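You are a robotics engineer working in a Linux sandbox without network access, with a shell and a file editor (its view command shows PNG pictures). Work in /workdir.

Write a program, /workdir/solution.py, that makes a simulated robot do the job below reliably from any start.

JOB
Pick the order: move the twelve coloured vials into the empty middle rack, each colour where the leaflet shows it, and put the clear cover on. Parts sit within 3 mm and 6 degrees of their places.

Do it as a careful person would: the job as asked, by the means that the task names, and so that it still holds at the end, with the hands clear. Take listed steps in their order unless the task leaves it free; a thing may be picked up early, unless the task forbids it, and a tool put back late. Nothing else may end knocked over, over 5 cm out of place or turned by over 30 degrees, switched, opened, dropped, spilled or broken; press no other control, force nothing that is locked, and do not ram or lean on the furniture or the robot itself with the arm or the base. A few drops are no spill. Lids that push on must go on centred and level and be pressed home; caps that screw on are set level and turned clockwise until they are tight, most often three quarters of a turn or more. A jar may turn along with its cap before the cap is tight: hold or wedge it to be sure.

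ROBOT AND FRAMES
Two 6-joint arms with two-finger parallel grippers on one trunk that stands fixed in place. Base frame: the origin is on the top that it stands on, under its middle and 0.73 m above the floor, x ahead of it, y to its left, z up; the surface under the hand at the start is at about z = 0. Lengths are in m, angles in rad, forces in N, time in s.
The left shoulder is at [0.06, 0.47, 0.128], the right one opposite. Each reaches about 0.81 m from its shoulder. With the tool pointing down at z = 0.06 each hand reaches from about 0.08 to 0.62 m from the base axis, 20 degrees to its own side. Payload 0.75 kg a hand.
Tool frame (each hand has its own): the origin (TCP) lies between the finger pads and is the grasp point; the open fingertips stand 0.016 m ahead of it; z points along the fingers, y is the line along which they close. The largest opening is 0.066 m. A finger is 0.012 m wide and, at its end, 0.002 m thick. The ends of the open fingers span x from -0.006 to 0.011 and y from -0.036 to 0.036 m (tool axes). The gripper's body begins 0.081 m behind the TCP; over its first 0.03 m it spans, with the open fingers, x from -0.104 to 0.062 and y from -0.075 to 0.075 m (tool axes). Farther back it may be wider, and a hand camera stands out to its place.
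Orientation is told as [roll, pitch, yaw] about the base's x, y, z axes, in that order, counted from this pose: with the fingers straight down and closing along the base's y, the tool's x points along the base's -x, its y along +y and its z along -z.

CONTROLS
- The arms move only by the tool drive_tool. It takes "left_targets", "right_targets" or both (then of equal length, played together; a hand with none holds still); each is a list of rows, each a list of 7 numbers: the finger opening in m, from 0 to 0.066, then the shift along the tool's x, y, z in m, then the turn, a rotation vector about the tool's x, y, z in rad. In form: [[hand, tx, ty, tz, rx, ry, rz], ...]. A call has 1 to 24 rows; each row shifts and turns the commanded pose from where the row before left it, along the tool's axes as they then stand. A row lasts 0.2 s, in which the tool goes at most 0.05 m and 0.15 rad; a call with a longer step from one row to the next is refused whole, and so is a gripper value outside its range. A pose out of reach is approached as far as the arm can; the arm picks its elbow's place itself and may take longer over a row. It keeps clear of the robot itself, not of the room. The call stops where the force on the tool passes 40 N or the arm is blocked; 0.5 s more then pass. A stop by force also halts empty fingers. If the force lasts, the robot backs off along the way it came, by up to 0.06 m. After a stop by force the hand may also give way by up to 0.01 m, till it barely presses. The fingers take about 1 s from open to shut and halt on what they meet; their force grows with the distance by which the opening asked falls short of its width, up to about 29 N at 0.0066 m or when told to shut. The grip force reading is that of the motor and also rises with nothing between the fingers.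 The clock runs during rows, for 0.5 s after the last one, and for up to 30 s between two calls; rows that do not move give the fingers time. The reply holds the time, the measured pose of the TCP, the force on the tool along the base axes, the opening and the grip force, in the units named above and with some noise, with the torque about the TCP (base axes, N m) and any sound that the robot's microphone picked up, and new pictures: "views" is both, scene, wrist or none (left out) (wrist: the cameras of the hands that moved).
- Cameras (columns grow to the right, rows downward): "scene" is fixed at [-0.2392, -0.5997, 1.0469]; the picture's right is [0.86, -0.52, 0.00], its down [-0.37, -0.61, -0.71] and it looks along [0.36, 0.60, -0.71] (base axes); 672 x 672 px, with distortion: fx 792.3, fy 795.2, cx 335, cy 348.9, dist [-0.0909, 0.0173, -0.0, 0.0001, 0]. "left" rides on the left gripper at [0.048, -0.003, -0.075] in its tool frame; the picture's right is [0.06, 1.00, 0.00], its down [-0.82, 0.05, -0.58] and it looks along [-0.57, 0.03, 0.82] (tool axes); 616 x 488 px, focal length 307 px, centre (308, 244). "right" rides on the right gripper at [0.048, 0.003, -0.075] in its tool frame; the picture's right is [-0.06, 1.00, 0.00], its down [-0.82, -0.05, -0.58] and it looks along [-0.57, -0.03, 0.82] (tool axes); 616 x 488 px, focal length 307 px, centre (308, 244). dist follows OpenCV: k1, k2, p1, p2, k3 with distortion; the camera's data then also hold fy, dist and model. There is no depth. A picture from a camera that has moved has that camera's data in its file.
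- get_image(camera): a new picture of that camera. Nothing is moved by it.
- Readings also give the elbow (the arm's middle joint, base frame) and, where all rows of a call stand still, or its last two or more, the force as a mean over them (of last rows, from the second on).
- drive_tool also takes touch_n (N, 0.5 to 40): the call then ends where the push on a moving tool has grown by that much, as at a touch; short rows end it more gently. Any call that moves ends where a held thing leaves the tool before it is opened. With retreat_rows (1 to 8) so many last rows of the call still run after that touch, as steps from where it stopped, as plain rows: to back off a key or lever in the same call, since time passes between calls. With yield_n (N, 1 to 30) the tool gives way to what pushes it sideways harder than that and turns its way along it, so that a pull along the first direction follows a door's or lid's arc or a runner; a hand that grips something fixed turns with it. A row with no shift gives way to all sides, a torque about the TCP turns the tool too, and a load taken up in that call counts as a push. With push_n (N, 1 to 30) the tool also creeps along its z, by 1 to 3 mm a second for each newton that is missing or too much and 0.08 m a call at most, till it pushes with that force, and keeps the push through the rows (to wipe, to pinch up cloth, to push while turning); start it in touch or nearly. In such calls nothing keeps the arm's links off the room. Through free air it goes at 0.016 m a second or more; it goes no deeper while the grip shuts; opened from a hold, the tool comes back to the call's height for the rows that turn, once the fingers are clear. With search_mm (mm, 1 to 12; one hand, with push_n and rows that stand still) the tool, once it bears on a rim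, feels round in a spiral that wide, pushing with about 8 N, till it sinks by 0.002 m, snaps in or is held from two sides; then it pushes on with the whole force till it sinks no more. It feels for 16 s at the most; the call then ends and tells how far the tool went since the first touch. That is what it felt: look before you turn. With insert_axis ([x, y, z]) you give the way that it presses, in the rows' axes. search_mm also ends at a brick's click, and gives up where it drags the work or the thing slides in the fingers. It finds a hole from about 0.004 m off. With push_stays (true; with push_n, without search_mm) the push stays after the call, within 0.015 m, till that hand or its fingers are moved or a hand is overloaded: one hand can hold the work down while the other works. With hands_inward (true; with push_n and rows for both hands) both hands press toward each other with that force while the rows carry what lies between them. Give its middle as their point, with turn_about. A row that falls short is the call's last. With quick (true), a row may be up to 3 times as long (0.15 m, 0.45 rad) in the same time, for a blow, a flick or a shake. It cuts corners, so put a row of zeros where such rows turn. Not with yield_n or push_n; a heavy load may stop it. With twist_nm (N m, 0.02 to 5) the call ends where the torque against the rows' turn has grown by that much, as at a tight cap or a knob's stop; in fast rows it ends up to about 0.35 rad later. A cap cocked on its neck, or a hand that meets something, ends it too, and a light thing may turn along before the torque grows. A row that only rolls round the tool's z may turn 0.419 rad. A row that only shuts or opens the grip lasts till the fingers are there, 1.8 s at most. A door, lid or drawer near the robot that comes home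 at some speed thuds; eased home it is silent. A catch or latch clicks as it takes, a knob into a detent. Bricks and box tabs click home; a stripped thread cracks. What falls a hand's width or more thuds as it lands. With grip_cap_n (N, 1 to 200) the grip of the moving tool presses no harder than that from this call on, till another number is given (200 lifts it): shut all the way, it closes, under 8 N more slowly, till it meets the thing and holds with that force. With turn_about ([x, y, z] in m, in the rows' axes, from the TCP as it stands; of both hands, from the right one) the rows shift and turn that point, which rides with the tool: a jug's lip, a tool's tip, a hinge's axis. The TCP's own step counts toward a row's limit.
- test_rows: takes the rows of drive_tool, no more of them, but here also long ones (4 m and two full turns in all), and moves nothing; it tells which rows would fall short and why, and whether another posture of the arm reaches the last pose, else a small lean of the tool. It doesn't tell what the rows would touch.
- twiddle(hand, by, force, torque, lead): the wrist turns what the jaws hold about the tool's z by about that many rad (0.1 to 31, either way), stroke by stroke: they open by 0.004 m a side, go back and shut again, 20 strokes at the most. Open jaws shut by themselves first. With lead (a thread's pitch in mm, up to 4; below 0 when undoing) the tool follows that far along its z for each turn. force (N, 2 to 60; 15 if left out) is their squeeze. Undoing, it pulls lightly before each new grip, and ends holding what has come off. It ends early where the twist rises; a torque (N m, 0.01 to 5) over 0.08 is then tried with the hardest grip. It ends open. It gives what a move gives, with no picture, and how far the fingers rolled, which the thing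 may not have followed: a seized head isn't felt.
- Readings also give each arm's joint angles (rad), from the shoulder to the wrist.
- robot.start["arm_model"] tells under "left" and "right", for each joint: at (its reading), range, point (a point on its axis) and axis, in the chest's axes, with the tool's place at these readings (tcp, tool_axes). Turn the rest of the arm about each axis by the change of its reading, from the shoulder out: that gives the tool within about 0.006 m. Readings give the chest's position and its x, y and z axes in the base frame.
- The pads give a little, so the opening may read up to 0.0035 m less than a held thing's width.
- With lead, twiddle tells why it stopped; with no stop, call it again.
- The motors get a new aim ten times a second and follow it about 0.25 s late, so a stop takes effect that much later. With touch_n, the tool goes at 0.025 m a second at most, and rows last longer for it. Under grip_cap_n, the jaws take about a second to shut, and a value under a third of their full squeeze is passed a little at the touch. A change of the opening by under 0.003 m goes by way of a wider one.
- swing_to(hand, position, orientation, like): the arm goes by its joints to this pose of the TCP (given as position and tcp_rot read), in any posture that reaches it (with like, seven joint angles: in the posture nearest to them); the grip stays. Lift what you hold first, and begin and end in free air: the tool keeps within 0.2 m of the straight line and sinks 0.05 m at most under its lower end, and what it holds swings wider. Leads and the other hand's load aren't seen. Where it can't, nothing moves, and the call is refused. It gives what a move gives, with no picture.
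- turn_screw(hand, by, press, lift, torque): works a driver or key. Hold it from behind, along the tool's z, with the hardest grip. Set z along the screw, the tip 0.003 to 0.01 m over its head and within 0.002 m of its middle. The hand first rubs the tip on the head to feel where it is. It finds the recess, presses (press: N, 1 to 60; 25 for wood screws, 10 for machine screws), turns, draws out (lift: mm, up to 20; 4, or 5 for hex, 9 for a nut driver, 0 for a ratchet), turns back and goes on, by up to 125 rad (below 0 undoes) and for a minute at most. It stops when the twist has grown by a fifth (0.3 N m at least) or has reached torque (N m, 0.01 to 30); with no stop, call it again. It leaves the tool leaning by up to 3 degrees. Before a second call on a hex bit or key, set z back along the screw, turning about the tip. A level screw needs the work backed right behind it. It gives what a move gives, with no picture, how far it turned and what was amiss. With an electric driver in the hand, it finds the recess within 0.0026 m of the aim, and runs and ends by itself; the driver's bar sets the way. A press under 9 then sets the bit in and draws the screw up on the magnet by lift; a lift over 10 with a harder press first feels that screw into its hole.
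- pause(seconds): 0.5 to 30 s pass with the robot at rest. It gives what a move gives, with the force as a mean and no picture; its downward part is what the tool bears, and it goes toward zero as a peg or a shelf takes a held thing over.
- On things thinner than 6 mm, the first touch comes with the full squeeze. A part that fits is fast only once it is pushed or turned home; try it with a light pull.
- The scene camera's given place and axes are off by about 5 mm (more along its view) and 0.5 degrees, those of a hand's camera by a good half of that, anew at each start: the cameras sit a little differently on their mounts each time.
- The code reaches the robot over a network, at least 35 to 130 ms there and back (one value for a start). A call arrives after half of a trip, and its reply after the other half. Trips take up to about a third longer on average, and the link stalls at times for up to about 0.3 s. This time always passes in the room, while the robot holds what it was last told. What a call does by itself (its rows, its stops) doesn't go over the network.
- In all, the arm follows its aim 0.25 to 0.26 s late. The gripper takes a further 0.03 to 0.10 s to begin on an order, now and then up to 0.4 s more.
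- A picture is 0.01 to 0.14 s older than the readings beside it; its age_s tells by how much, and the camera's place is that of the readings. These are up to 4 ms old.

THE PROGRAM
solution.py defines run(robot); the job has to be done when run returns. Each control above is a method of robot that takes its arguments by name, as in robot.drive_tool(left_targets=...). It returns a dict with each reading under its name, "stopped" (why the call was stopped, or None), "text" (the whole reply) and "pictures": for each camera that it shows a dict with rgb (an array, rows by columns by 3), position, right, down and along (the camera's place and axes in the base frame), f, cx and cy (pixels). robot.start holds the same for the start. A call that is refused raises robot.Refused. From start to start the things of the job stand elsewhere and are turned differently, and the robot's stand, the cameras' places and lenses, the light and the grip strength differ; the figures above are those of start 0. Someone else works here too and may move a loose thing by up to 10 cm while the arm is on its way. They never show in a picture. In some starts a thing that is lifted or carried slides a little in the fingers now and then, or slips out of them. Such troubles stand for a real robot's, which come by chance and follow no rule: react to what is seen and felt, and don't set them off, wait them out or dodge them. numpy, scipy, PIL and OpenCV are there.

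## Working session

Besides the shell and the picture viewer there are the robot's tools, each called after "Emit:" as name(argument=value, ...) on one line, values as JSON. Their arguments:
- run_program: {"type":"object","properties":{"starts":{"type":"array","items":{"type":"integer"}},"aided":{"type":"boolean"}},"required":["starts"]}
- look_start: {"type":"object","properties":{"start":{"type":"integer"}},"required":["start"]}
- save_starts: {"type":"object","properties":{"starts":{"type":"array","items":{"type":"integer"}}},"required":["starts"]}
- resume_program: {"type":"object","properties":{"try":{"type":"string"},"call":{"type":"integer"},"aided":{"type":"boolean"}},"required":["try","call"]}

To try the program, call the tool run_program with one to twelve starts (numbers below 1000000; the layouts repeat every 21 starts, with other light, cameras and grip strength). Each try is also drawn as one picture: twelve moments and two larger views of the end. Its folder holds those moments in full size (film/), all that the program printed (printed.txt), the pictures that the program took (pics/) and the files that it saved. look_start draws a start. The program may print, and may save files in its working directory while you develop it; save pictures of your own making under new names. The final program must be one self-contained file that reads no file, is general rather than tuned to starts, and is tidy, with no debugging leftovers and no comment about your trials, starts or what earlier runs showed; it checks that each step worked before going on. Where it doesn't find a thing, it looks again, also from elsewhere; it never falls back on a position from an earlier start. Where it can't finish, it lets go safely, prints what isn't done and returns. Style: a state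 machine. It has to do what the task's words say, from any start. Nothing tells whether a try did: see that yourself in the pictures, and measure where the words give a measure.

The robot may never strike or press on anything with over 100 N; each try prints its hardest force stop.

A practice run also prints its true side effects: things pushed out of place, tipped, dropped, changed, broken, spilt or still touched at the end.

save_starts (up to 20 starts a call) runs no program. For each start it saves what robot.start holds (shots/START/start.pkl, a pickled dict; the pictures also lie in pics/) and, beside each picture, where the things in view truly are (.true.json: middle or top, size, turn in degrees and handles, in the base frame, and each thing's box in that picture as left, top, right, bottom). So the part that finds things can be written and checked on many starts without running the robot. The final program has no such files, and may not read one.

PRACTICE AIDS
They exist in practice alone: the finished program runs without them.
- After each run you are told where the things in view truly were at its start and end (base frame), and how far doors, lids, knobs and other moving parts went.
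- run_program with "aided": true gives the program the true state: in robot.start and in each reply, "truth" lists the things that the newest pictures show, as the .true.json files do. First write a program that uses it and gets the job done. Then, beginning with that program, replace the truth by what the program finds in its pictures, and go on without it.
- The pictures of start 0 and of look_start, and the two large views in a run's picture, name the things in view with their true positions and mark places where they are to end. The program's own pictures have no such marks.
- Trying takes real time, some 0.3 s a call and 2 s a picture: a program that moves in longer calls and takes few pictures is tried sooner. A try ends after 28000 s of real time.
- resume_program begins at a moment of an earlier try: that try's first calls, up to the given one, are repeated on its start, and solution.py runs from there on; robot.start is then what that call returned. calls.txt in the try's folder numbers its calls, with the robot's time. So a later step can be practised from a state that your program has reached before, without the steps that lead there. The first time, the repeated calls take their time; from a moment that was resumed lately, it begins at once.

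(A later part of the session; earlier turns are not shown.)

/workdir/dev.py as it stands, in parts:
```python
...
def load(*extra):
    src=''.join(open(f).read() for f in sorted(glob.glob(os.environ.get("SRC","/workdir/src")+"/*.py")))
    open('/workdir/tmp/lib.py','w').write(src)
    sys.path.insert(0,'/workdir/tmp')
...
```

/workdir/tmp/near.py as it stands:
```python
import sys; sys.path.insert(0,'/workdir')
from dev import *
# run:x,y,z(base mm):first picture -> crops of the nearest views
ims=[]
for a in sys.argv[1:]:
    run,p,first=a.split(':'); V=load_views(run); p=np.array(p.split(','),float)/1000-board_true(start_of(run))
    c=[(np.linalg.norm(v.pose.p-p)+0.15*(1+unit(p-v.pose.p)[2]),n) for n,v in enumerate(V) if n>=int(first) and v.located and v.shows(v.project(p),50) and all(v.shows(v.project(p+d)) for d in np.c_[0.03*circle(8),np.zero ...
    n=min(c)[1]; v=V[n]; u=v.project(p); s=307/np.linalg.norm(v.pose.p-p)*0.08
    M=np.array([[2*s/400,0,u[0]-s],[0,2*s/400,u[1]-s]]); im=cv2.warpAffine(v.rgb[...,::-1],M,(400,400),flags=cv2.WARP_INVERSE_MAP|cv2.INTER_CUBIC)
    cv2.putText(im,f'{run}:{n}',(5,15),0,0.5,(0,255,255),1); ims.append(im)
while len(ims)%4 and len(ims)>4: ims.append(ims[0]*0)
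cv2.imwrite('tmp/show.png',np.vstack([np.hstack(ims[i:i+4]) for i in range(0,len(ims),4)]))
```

Emit:
run_program(starts=[243,245,251,254,258,262], aided=true)

```text
start 243: the program ran to its end; ended at 1487 s after 808 calls; force stops 0; side effects: none; picture: runs/020_start243/film.png
truly, at the start (base frame, m): red capped vial middle [0.482, 0.341, 0.024], turned -56.0 degrees; black capped vial middle [0.4, 0.335, 0.035], turned -76.0 degrees; green capped vial middle [0.4, 0.245, 0.035], turned -134.0 degrees; yellow capped vial middle [0.373, 0.275, 0.035], turned -68.0 degrees; yellow capped vial middle [0.307, 0.335, 0.035], turned -139.0 degrees; green capped vial middle [0.195, 0.325, 0.024], turned 86.0 degrees; red capped vial middle [0.215, 0.375, 0.032], turned -23.0 degrees; black capped vial middle [0.253, 0.245, 0.035], turned -88.0 degrees; black capped vial middle [0.46, 0.031, 0.032], turned -12.0 degrees; red capped vial middle [0.336, -0.054, 0.032], turned 28.0 degrees; green capped vial middle [0.346, 0.0, 0.032], turned -19.0 degrees; yellow capped vial middle [0.424, 0.05, 0.032], turned 9.0 degrees; clear rack cover middle [0.212, -0.124, 0.038], turned 117.0 degrees; twelve well dispatch rack middle [0.34, 0.09, 0.021], turned -90.0 degrees; white capped vial middle [0.373, -0.095, 0.035], turned -132.0 degrees; white capped vial middle [0.4, -0.065, 0.035], turned -94.0 degrees
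truly, at the end (base frame, m): red capped vial middle [0.367, 0.135, 0.035], turned -82.0 degrees; black capped vial middle [0.313, 0.075, 0.035], turned -16.0 degrees; green capped vial middle [0.34, 0.135, 0.035], turned -133.0 degrees; yellow capped vial middle [0.367, 0.105, 0.035], turned -68.0 degrees; yellow capped vial middle [0.313, 0.134, 0.035], turned -97.0 degrees; green capped vial middle [0.312, 0.105, 0.035], turned -11.0 degrees; red capped vial middle [0.34, 0.075, 0.035], turned 10.0 degrees; black capped vial middle [0.34, 0.105, 0.035], turned -101.0 degrees; black capped vial middle [0.313, 0.045, 0.035], turned -102.0 degrees; red capped vial middle [0.367, 0.045, 0.035], turned -5.0 degrees; green capped vial middle [0.367, 0.075, 0.035], turned -52.0 degrees; yellow capped vial middle [0.34, 0.045, 0.035], turned 56.0 degrees; clear rack cover middle [0.3, 0.031, 0.058], turned 103.0 degrees; yellow towel middle [0.295, -0.375, 0.027], its own corners [[0.219, -0.305, 0.007], [0.303, -0.398, 0.003], [0.358, -0.494, 0.003], [0.24, -0.336, 0.027]], 21% lying open; white capped vial middle [0.28, 0.335, 0.035], turned -101.0 degrees; white capped vial middle [0.253, 0.305, 0.035], turned -134.0 degrees
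INSERT: TEST: the held thing left the tool
CHOOSE: no vial that is needed can be reached
PUT_COVER: TEST: the held thing left the tool
PUT_COVER: TEST: the held thing left the tool
CHOOSE_COVER: the cover is not in sight
CHOOSE_COVER: the cover is not in sight
CHOOSE_COVER: the cover is not in sight
CHOOSE_COVER: the cover is not in sight
CHOOSE_COVER: the cover is not in sight
CHOOSE_COVER: the cover is not in sight
CHOOSE_COVER: the cover is not in sight
Not done: the cover is not on.

start 245: the program ran to its end; ended at 1889 s after 980 calls; force stops 0; side effects: none; picture: runs/020_start245/film.png
truly, at the start (base frame, m): red capped vial middle [0.448, 0.204, 0.012], turned 37.0 degrees; black capped vial middle [0.35, 0.285, 0.035], turned -76.0 degrees; green capped vial middle [0.35, 0.195, 0.035], turned -134.0 degrees; yellow capped vial middle [0.323, 0.225, 0.035], turned -68.0 degrees; yellow capped vial middle [0.257, 0.285, 0.035], turned -139.0 degrees; green capped vial middle [0.187, 0.319, 0.032], turned 179.0 degrees; red capped vial middle [0.131, 0.301, 0.006], turned 84.0 degrees; black capped vial middle [0.203, 0.195, 0.035], turned -88.0 degrees; black capped vial middle [0.448, -0.116, 0.015], turned 79.0 degrees; red capped vial middle [0.339, -0.26, 0.032], turned -111.0 degrees; green capped vial middle [0.257, -0.28, 0.024], turned -162.0 degrees; yellow capped vial middle [0.454, -0.154, 0.006], turned -93.0 degrees; clear rack cover middle [0.126, -0.135, 0.035], turned -63.0 degrees; white capped vial middle [0.35, 0.255, 0.035], turned -58.0 degrees; white capped vial middle [0.323, 0.255, 0.035], turned -121.0 degrees; white capped vial middle [0.323, 0.285, 0.035], turned -152.0 degrees
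truly, at the end (base frame, m): red capped vial middle [0.317, 0.086, 0.035], turned -9.0 degrees; black capped vial middle [0.29, 0.056, 0.035], turned 105.0 degrees; green capped vial middle [0.29, 0.086, 0.035], turned -133.0 degrees; yellow capped vial middle [0.263, 0.086, 0.035], turned 22.0 degrees; yellow capped vial middle [0.317, 0.056, 0.035], turned -170.0 degrees; green capped vial middle [0.263, 0.056, 0.035], turned -136.0 degrees; black capped vial middle [0.263, 0.025, 0.035], turned -103.0 degrees; black capped vial middle [0.263, -0.004, 0.035], turned 128.0 degrees; red capped vial middle [0.316, -0.004, 0.035], turned -56.0 degrees; green capped vial middle [0.317, 0.026, 0.035], turned -137.0 degrees; yellow capped vial middle [0.29, -0.004, 0.035], turned 146.0 degrees; clear rack cover middle [0.28, 0.004, 0.058], turned -90.0 degrees; yellow towel middle [0.245, -0.426, 0.027], its own corners [[0.169, -0.355, 0.007], [0.253, -0.448, 0.003], [0.308, -0.544, 0.003], [0.19, -0.386, 0.027]], 21% lying open; white capped vial middle [0.229, 0.285, 0.035], turned -101.0 degrees; white capped vial middle [0.323, 0.286, 0.035], turned -152.0 degrees; white capped vial middle [0.257, 0.254, 0.035], turned -99.0 degrees
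SET_DOWN: TEST: the held thing left the tool
INSERT: TEST: the held thing left the tool
PUT_COVER: TEST: the held thing left the tool
PUT_COVER: TEST: the held thing left the tool
CHOOSE_COVER: the cover is not in sight
CHOOSE_COVER: the cover is not in sight
CHOOSE_COVER: the cover is not in sight
CHOOSE_COVER: the cover is not in sight
CHOOSE_COVER: the cover is not in sight
CHOOSE_COVER: the cover is not in sight
CHOOSE_COVER: the cover is not in sight
Not done: the cover is not on.

start 251: the program ran to its end; ended at 1914 s after 956 calls; force stops 0; side effects: none; picture: runs/020_start251/film.png
truly, at the start (base frame, m): red capped vial middle [0.412, 0.288, 0.032], turned 91.0 degrees; black capped vial middle [0.35, 0.335, 0.035], turned -76.0 degrees; green capped vial middle [0.35, 0.245, 0.035], turned -134.0 degrees; yellow capped vial middle [0.323, 0.275, 0.035], turned -68.0 degrees; yellow capped vial middle [0.257, 0.335, 0.035], turned -139.0 degrees; green capped vial middle [0.23, 0.305, 0.035], turned -71.0 degrees; red capped vial middle [0.132, 0.344, 0.024], turned -173.0 degrees; black capped vial middle [0.131, 0.259, 0.006], turned 93.0 degrees; black capped vial middle [0.41, -0.122, 0.032], turned -110.0 degrees; red capped vial middle [0.202, -0.047, 0.032], turned 69.0 degrees; green capped vial middle [0.329, -0.008, 0.014], turned 178.0 degrees; yellow capped vial middle [0.33, -0.24, 0.01], turned 179.0 degrees; clear rack cover middle [0.177, -0.168, 0.038], turned -155.0 degrees; yellow towel middle [0.245, -0.376, 0.027], its own corners [[0.169, -0.306, 0.007], [0.253, -0.398, 0.003], [0.308, -0.494, 0.003], [0.19, -0.336, 0.027]], 21% lying open; white capped vial middle [0.323, 0.335, 0.035], turned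 -152.0 degrees; white capped vial middle [0.377, 0.335, 0.035], turned -123.0 degrees
truly, at the end (base frame, m): red capped vial middle [0.318, 0.135, 0.035], turned 32.0 degrees; black capped vial middle [0.263, 0.076, 0.035], turned -38.0 degrees; green capped vial middle [0.317, 0.075, 0.035], turned 152.0 degrees; yellow capped vial middle [0.317, 0.105, 0.035], turned -68.0 degrees; yellow capped vial middle [0.264, 0.135, 0.035], turned 168.0 degrees; green capped vial middle [0.29, 0.136, 0.035], turned -122.0 degrees; red capped vial middle [0.29, 0.075, 0.035], turned 169.0 degrees; black capped vial middle [0.291, 0.105, 0.035], turned -52.0 degrees; black capped vial middle [0.263, 0.045, 0.035], turned -108.0 degrees; red capped vial middle [0.317, 0.045, 0.035], turned 57.0 degrees; green capped vial middle [0.263, 0.106, 0.035], turned -80.0 degrees; yellow capped vial middle [0.29, 0.045, 0.035], turned 147.0 degrees; clear rack cover middle [0.247, 0.003, 0.052], turned -104.0 degrees; yellow towel middle [0.245, -0.376, 0.026], its own corners [[0.169, -0.306, 0.007], [0.253, -0.398, 0.003], [0.308, -0.494, 0.003], [0.19, -0.336, 0.027]], 21% lying open; white capped vial middle [0.231, 0.334, 0.035], turned -101.0 degrees; white capped vial middle [0.322, 0.335, 0.035], turned -152.0 degrees
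TAKE: TEST: the held thing left the tool
INSERT: TEST: the held thing left the tool
PUT_COVER: TEST: the held thing left the tool
PUT_COVER: TEST: the held thing left the tool
CHOOSE_COVER: the cover is not in sight
CHOOSE_COVER: the cover is not in sight
CHOOSE_COVER: the cover is not in sight
CHOOSE_COVER: the cover is not in sight
CHOOSE_COVER: the cover is not in sight
TAKE: the thing to take is not where it was
TAKE: the thing to take is not where it was
Not done: the cover is not on.

start 254: the program ran to its end; ended at 1585 s after 855 calls; force stops 0; side effects: none; picture: runs/020_start254/film.png
truly, at the start (base frame, m): red capped vial middle [0.427, 0.105, 0.035], turned -118.0 degrees; black capped vial middle [0.4, 0.135, 0.035], turned -76.0 degrees; green capped vial middle [0.4, 0.045, 0.035], turned -134.0 degrees; yellow capped vial middle [0.373, 0.075, 0.035], turned -68.0 degrees; yellow capped vial middle [0.307, 0.135, 0.035], turned -139.0 degrees; green capped vial middle [0.28, 0.105, 0.035], turned -71.0 degrees; red capped vial middle [0.213, 0.189, 0.032], turned 86.0 degrees; black capped vial middle [0.253, 0.045, 0.035], turned -88.0 degrees; black capped vial middle [0.486, -0.215, 0.024], turned -148.0 degrees; red capped vial middle [0.288, -0.398, 0.032], turned 159.0 degrees; green capped vial middle [0.382, -0.444, 0.006], turned 4.0 degrees; yellow capped vial middle [0.327, -0.318, 0.032], turned -83.0 degrees; clear rack cover middle [0.245, -0.295, 0.038], turned 100.0 degrees; white capped vial middle [0.28, 0.045, 0.035], turned -64.0 degrees; white capped vial middle [0.28, 0.075, 0.035], turned -25.0 degrees; white capped vial middle [0.307, 0.075, 0.035], turned -66.0 degrees
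truly, at the end (base frame, m): red capped vial middle [0.367, -0.065, 0.035], turned -57.0 degrees; black capped vial middle [0.312, -0.125, 0.035], turned -120.0 degrees; green capped vial middle [0.312, -0.095, 0.035], turned -178.0 degrees; yellow capped vial middle [0.367, -0.095, 0.035], turned 113.0 degrees; yellow capped vial middle [0.312, -0.065, 0.035], turned -21.0 degrees; green capped vial middle [0.339, -0.065, 0.035], turned -103.0 degrees; red capped vial middle [0.34, -0.125, 0.035], turned -3.0 degrees; black capped vial middle [0.339, -0.095, 0.035], turned -87.0 degrees; black capped vial middle [0.313, -0.155, 0.035], turned 169.0 degrees; red capped vial middle [0.367, -0.155, 0.035], turned -123.0 degrees; green capped vial middle [0.367, -0.125, 0.035], turned -61.0 degrees; yellow capped vial middle [0.34, -0.156, 0.035], turned -113.0 degrees; clear rack cover middle [0.311, -0.142, 0.064], turned 98.0 degrees; yellow towel middle [0.295, -0.576, 0.027], its own corners [[0.219, -0.506, 0.007], [0.303, -0.598, 0.003], [0.358, -0.694, 0.003], [0.24, -0.536, 0.027]], 21% lying open; white capped vial middle [0.4, -0.355, 0.035], turned -145.0 degrees; white capped vial middle [0.373, -0.325, 0.035], turned -36.0 degrees
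INSERT: TEST: the held thing left the tool
INSERT: TEST: the held thing left the tool
PUT_COVER: TEST: the held thing left the tool
CHOOSE_COVER: the cover is not in sight
CHOOSE_COVER: the cover is not in sight
CHOOSE_COVER: the cover is not in sight
CHOOSE_COVER: the cover is not in sight
CHOOSE_COVER: the cover is not in sight
CHOOSE_COVER: the cover is not in sight
CHOOSE_COVER: the cover is not in sight
CHOOSE_COVER: the cover is not in sight
Not done: the cover is not on.

start 258: the program ran to its end; ended at 1494 s after 775 calls; force stops 0; side effects: none; picture: runs/020_start258/film.png
truly, at the start (base frame, m): red capped vial middle [0.459, 0.156, 0.032], turned -28.0 degrees; black capped vial middle [0.4, 0.235, 0.035], turned -76.0 degrees; green capped vial middle [0.4, 0.145, 0.035], turned -134.0 degrees; yellow capped vial middle [0.373, 0.175, 0.035], turned -68.0 degrees; yellow capped vial middle [0.307, 0.235, 0.035], turned -139.0 degrees; green capped vial middle [0.215, 0.191, 0.032], turned 118.0 degrees; red capped vial middle [0.249, 0.285, 0.032], turned -86.0 degrees; black capped vial middle [0.253, 0.145, 0.035], turned -88.0 degrees; black capped vial middle [0.51, -0.274, 0.024], turned 110.0 degrees; red capped vial middle [0.367, -0.131, 0.032], turned -143.0 degrees; green capped vial middle [0.373, -0.165, 0.035], turned -145.0 degrees; yellow capped vial middle [0.431, -0.043, 0.032], turned 164.0 degrees; clear rack cover middle [0.261, -0.184, 0.038], turned -6.0 degrees; white capped vial middle [0.373, 0.235, 0.035], turned -152.0 degrees; white capped vial middle [0.373, 0.205, 0.035], turned -122.0 degrees; white capped vial middle [0.4, 0.205, 0.035], turned -58.0 degrees
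truly, at the end (base frame, m): red capped vial middle [0.368, 0.035, 0.035], turned -91.0 degrees; black capped vial middle [0.313, -0.024, 0.035], turned -78.0 degrees; green capped vial middle [0.34, 0.036, 0.035], turned -133.0 degrees; yellow capped vial middle [0.314, 0.035, 0.035], turned 22.0 degrees; yellow capped vial middle [0.367, 0.005, 0.035], turned -98.0 degrees; green capped vial middle [0.313, 0.006, 0.035], turned -11.0 degrees; red capped vial middle [0.341, -0.025, 0.035], turned -84.0 degrees; black capped vial middle [0.34, 0.005, 0.035], turned -101.0 degrees; black capped vial middle [0.314, -0.055, 0.035], turned 97.0 degrees; red capped vial middle [0.368, -0.055, 0.035], turned -101.0 degrees; green capped vial middle [0.368, -0.025, 0.035], turned -26.0 degrees; yellow capped vial middle [0.341, -0.055, 0.035], turned 167.0 degrees; clear rack cover middle [0.328, -0.051, 0.061], turned 50.0 degrees; yellow towel middle [0.295, -0.476, 0.027], its own corners [[0.219, -0.406, 0.007], [0.303, -0.498, 0.003], [0.358, -0.594, 0.003], [0.24, -0.436, 0.027]], 21% lying open; white capped vial middle [0.281, 0.236, 0.035], turned -101.0 degrees; white capped vial middle [0.4, -0.256, 0.035], turned -145.0 degrees
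PUT_COVER: TEST: the held thing left the tool
CHOOSE_COVER: the cover is not in sight
CHOOSE_COVER: the cover is not in sight
CHOOSE_COVER: the cover is not in sight
CHOOSE_COVER: the cover is not in sight
CHOOSE_COVER: the cover is not in sight
CHOOSE_COVER: the cover is not in sight
CHOOSE_COVER: the cover is not in sight
CHOOSE_COVER: the cover is not in sight
CHOOSE_COVER: the cover is not in sight
CHOOSE_COVER: the cover is not in sight
Not done: the cover is not on.

start 262: the program ran to its end; ended at 1636 s after 783 calls; force stops 0; side effects: none; picture: runs/020_start262/film.png
truly, at the start (base frame, m): red capped vial middle [0.377, 0.305, 0.035], turned -118.0 degrees; black capped vial middle [0.35, 0.335, 0.035], turned -76.0 degrees; green capped vial middle [0.35, 0.245, 0.035], turned -134.0 degrees; yellow capped vial middle [0.323, 0.275, 0.035], turned -68.0 degrees; yellow capped vial middle [0.257, 0.335, 0.035], turned -139.0 degrees; green capped vial middle [0.131, 0.334, 0.006], turned 83.0 degrees; red capped vial middle [0.209, 0.371, 0.032], turned 179.0 degrees; black capped vial middle [0.203, 0.245, 0.035], turned -88.0 degrees; black capped vial middle [0.419, -0.133, 0.032], turned 154.0 degrees; red capped vial middle [0.263, -0.126, 0.032], turned 137.0 degrees; green capped vial middle [0.275, -0.015, 0.032], turned 30.0 degrees; yellow capped vial middle [0.389, 0.06, 0.032], turned 39.0 degrees; clear rack cover middle [0.163, -0.163, 0.036], turned -92.0 degrees; white capped vial middle [0.35, -0.065, 0.035], turned -94.0 degrees; white capped vial middle [0.323, -0.095, 0.035], turned -132.0 degrees; white capped vial middle [0.377, -0.065, 0.035], turned -35.0 degrees
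truly, at the end (base frame, m): red capped vial middle [0.317, 0.135, 0.035], turned 146.0 degrees; black capped vial middle [0.263, 0.074, 0.035], turned -168.0 degrees; green capped vial middle [0.29, 0.135, 0.035], turned -133.0 degrees; yellow capped vial middle [0.289, 0.242, 0.015], turned -168.0 degrees; yellow capped vial middle [0.262, 0.135, 0.035], turned 169.0 degrees; green capped vial middle [0.262, 0.104, 0.035], turned -124.0 degrees; red capped vial middle [0.29, 0.074, 0.035], turned -147.0 degrees; black capped vial middle [0.29, 0.105, 0.035], turned -102.0 degrees; black capped vial middle [0.263, 0.045, 0.035], turned -177.0 degrees; red capped vial middle [0.317, 0.044, 0.035], turned 152.0 degrees; green capped vial middle [0.317, 0.074, 0.035], turned 1.0 degrees; yellow capped vial middle [0.317, 0.105, 0.035], turned -10.0 degrees; clear rack cover middle [0.163, -0.163, 0.036], turned -92.0 degrees; yellow towel middle [0.245, -0.376, 0.027], its own corners [[0.169, -0.305, 0.007], [0.253, -0.398, 0.003], [0.308, -0.494, 0.003], [0.19, -0.336, 0.027]], 21% lying open; white capped vial middle [0.23, 0.335, 0.035], turned -101.0 degrees; white capped vial middle [0.324, 0.335, 0.035], turned -151.0 degrees
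TAKE: TEST: the held thing left the tool
SET_DOWN: TEST: the held thing left the tool
CHOOSE: no vial that is needed can be reached
CHOOSE: no vial that is needed can be reached
CHOOSE: no vial that is needed can be reached
CHOOSE: no vial that is needed can be reached
CHOOSE: no vial that is needed can be reached
CHOOSE: no vial that is needed can be reached
CHOOSE: no vial that is needed can be reached
CHOOSE: no vial that is needed can be reached
CHOOSE: no vial that is needed can be reached
Not done: wells B4
Not done: the cover is not on.
```

```bash
cd /workdir; python3 - <<'EOF'
import pickle,numpy as np
np.set_printoptions(precision=1,suppress=True)
for s in (243,245,251,254,258):
    D=pickle.load(open(f'/workdir/runs/020_start{s}/log.pkl','rb')); last=None; print('==',s,len(D['log']))
    for n,l in enumerate(D['log']):
        for t in l['truth']:
            if 'cover' in t['name']:
                p=(np.array(t['centre'])-D['board'])*1000
                if last is None or np.linalg.norm(p-last)>1.5: print('  ',n,l['tag'],l['side'],p,{k:v for k,v in t.items() if k in('tilt','yaw')})
                last=p
print(t)
EOF
grep -h -B4 "DROP" runs/020_start2{43,45,51,54,58}/out.txt | grep -A5 PUT_COVER | cut -c1-120
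```

```text
== 243 393
   0 survey right [-128. -214.   38.] {'yaw': 117.0, 'tilt': 0}
   153 carry left [-128. -214.  105.] {'yaw': 117.0, 'tilt': 0}
   154 survey left [ -83. -172.   38.] {'yaw': 110.0, 'tilt': 0}
   178 carry left [ -82. -171.  105.] {'yaw': 110.0, 'tilt': 1}
   179 survey left [-40. -59.  58.] {'yaw': 103.0, 'tilt': 38}
== 245 435
   0 survey right [-164. -175.   35.] {'yaw': -63.0, 'tilt': 5}
   195 carry right [-165. -178.  115.] {'yaw': -63.0, 'tilt': 5}
   196 survey right [-103.  -84.   38.] {'yaw': -75.0, 'tilt': 0}
   220 carry left [-103.  -84.  110.] {'yaw': -75.0, 'tilt': 0}
   221 survey left [-10. -36.  58.] {'yaw': -90.0, 'tilt': 17}
== 251 418
   0 survey right [-113. -258.   38.] {'yaw': -155.0, 'tilt': 0}
   176 carry right [-114. -260.  109.] {'yaw': -155.0, 'tilt': 0}
   177 survey right [-103. -208.   38.] {'yaw': -148.0, 'tilt': 0}
   200 carry right [-104. -208.  109.] {'yaw': -148.0, 'tilt': 0}
   201 survey right [-43. -87.  52.] {'yaw': -104.0, 'tilt': 11}
== 254 397
   0 survey right [ -95. -185.   38.] {'yaw': 100.0, 'tilt': 0}
   161 carry right [ -97. -187.  110.] {'yaw': 101.0, 'tilt': 1}
   162 survey right [-29. -32.  64.] {'yaw': 98.0, 'tilt': 34}
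== 258 395
   0 survey right [ -79. -174.   38.] {'yaw': -6.0, 'tilt': 0}
   94 carry right [ -80. -176.  109.] {'yaw': -6.0, 'tilt': 0}
   95 survey right [-12. -41.  61.] {'yaw': 50.0, 'tilt': 24}
{'name': 'white capped vial', 'centre': [0.427, -0.195, 0.035], 'size': [0.013, 0.013, 0.048], 'yaw': -51.0, 'tilt': 0, 'foot_top_z': [0.011, 0.059]}
PUT_COVER call 540 t 748.8 real 1039
   DROP at row 4 of 18 width 0.0
--
   creep r [-0.2  0.8  0.3  0.6 -0.2] t [-1.4 -0.5 -0.3 -1.1 -0.5] z [14. 12.  7.  3. -2.] F [2. 2. 3. 3. 4.]
CARRY call 576 t 833.1 real 1138
   held pic 178 0.74 step [ 0.2 -0.6  0.4 -2.7  0.5 -5.1] tilt 0.4 err(tool) [-0.3 -0.5  0.2] true tilt 1 
PUT_COVER call 576 t 833.1 real 1138
   DROP at row 9 of 14 width 0.0
--
   -> SET_DOWN left 0 [174.8 166.3  93.1] well 0 val -6.6 beta 88.0 hold [-18.3  -0.1  12. ] tool [-180.2  160.9   19.1]
SET_DOWN call 33 t 88.0 real 129
   arrive [2.9 0.  1.7] z 83
--
PUT_COVER call 709 t 1109.2 real 1415
   DROP at row 7 of 18 width 0.0
--
   creep r [-1.3  0.5  1.   0.6  0.2 -0.6 -0.9 -1.3] t [ 0.3  0.3  0.2  0.1  0.9  0.  -0.1 -0.3] z [11.  8.  7.  7.  7. 
CARRY call 746 t 1192.6 real 1548
   held pic 220 0.65 step [-0.  -0.  -0.1 -3.8  0.7 -0.1] tilt 0.3 err(tool) [-0.5 -0.3  0.1] true tilt 0 
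PUT_COVER call 746 t 1192.6 real 1549
   DROP at row 8 of 10 width 0.0
--
   arrive [0.7 0.5 0.6] z 81
   fit pic 59 0.88 step [-0.1  0.4 -0.1  0.5  0.4  0. ] tilt 0.0 err(tool) [-0.6  0.3  0.2] true tilt 0
   fit pic 60 0.82 step [-0.4  0.1 -0.   0.2 -0.2 -0. ] tilt 0.1 err(tool) [-0.5  0.7  0.3] true tilt 0
--
PUT_COVER call 680 t 1073.4 real 1428
   DROP at row 2 of 24 width 0.0
--
   creep r [-0.  -0.3  0.4  0.8  0.1] t [ 1.5 -0.1 -1.5  0.4 -0. ] z [14.  9.  5.  2. -1.] F [4. 3. 3. 3. 3.]
CARRY call 714 t 1162.2 real 1580
   held pic 200 0.68 step [ 0.3  0.3  0.3  2.8 -0.7  3.1] tilt 0.4 err(tool) [-0.5  0.1  0.7] true tilt 0 
PUT_COVER call 714 t 1162.2 real 1580
   DROP at row 12 of 23 width 0.0
--
CARRY call 83 t 142.2 real 236
   held pic 28 0.85 step [ 0.2  0.   0.3 -2.  -6.7  0. ] tilt 0.4 err(tool) [ 0.4 -0.3 -0.2] true tilt 1 
   -> INSERT right 1 [ 32.1 184.5 114.1] well 1 val -0.5 beta 20.0 hold [ 2.1 -0.2 11.7] tool [26.  13.4 67.7] q [ 0.9  
--
PUT_COVER call 603 t 874.3 real 1217
   DROP at row 10 of 14 width 0.0
--
   creep r [-0.1 -0.8  0.3 -0.1] t [-0.8 -0.8 -0.8  0.3] z [11.  8.  2. -1.] F [3. 3. 2. 3.]
CARRY call 456 t 572.4 real 837
   held pic 94 0.69 step [ 1.2 -0.1 -0.3  1.7 -1.2 -0.9] tilt 0.1 err(tool) [-5.1 -0.3  0.8] true tilt 0 
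PUT_COVER call 456 t 572.4 real 837
   DROP at row 18 of 24 width 0.0
```

```bash
cd /workdir && sed -i 's/\*0.08$/*float(os.environ.get("W",0.08))/' tmp/near.py && W=0.11 timeout 300 python3 tmp/near.py 020_start243:300,31,58:200 020_start245:280,4,58:220 020_start251:247,3,52:240 020_start254:311,-142,64:200 020_start258:328,-51,61:130 020_start262:289,242,15:170
```

```text
(no output)
```

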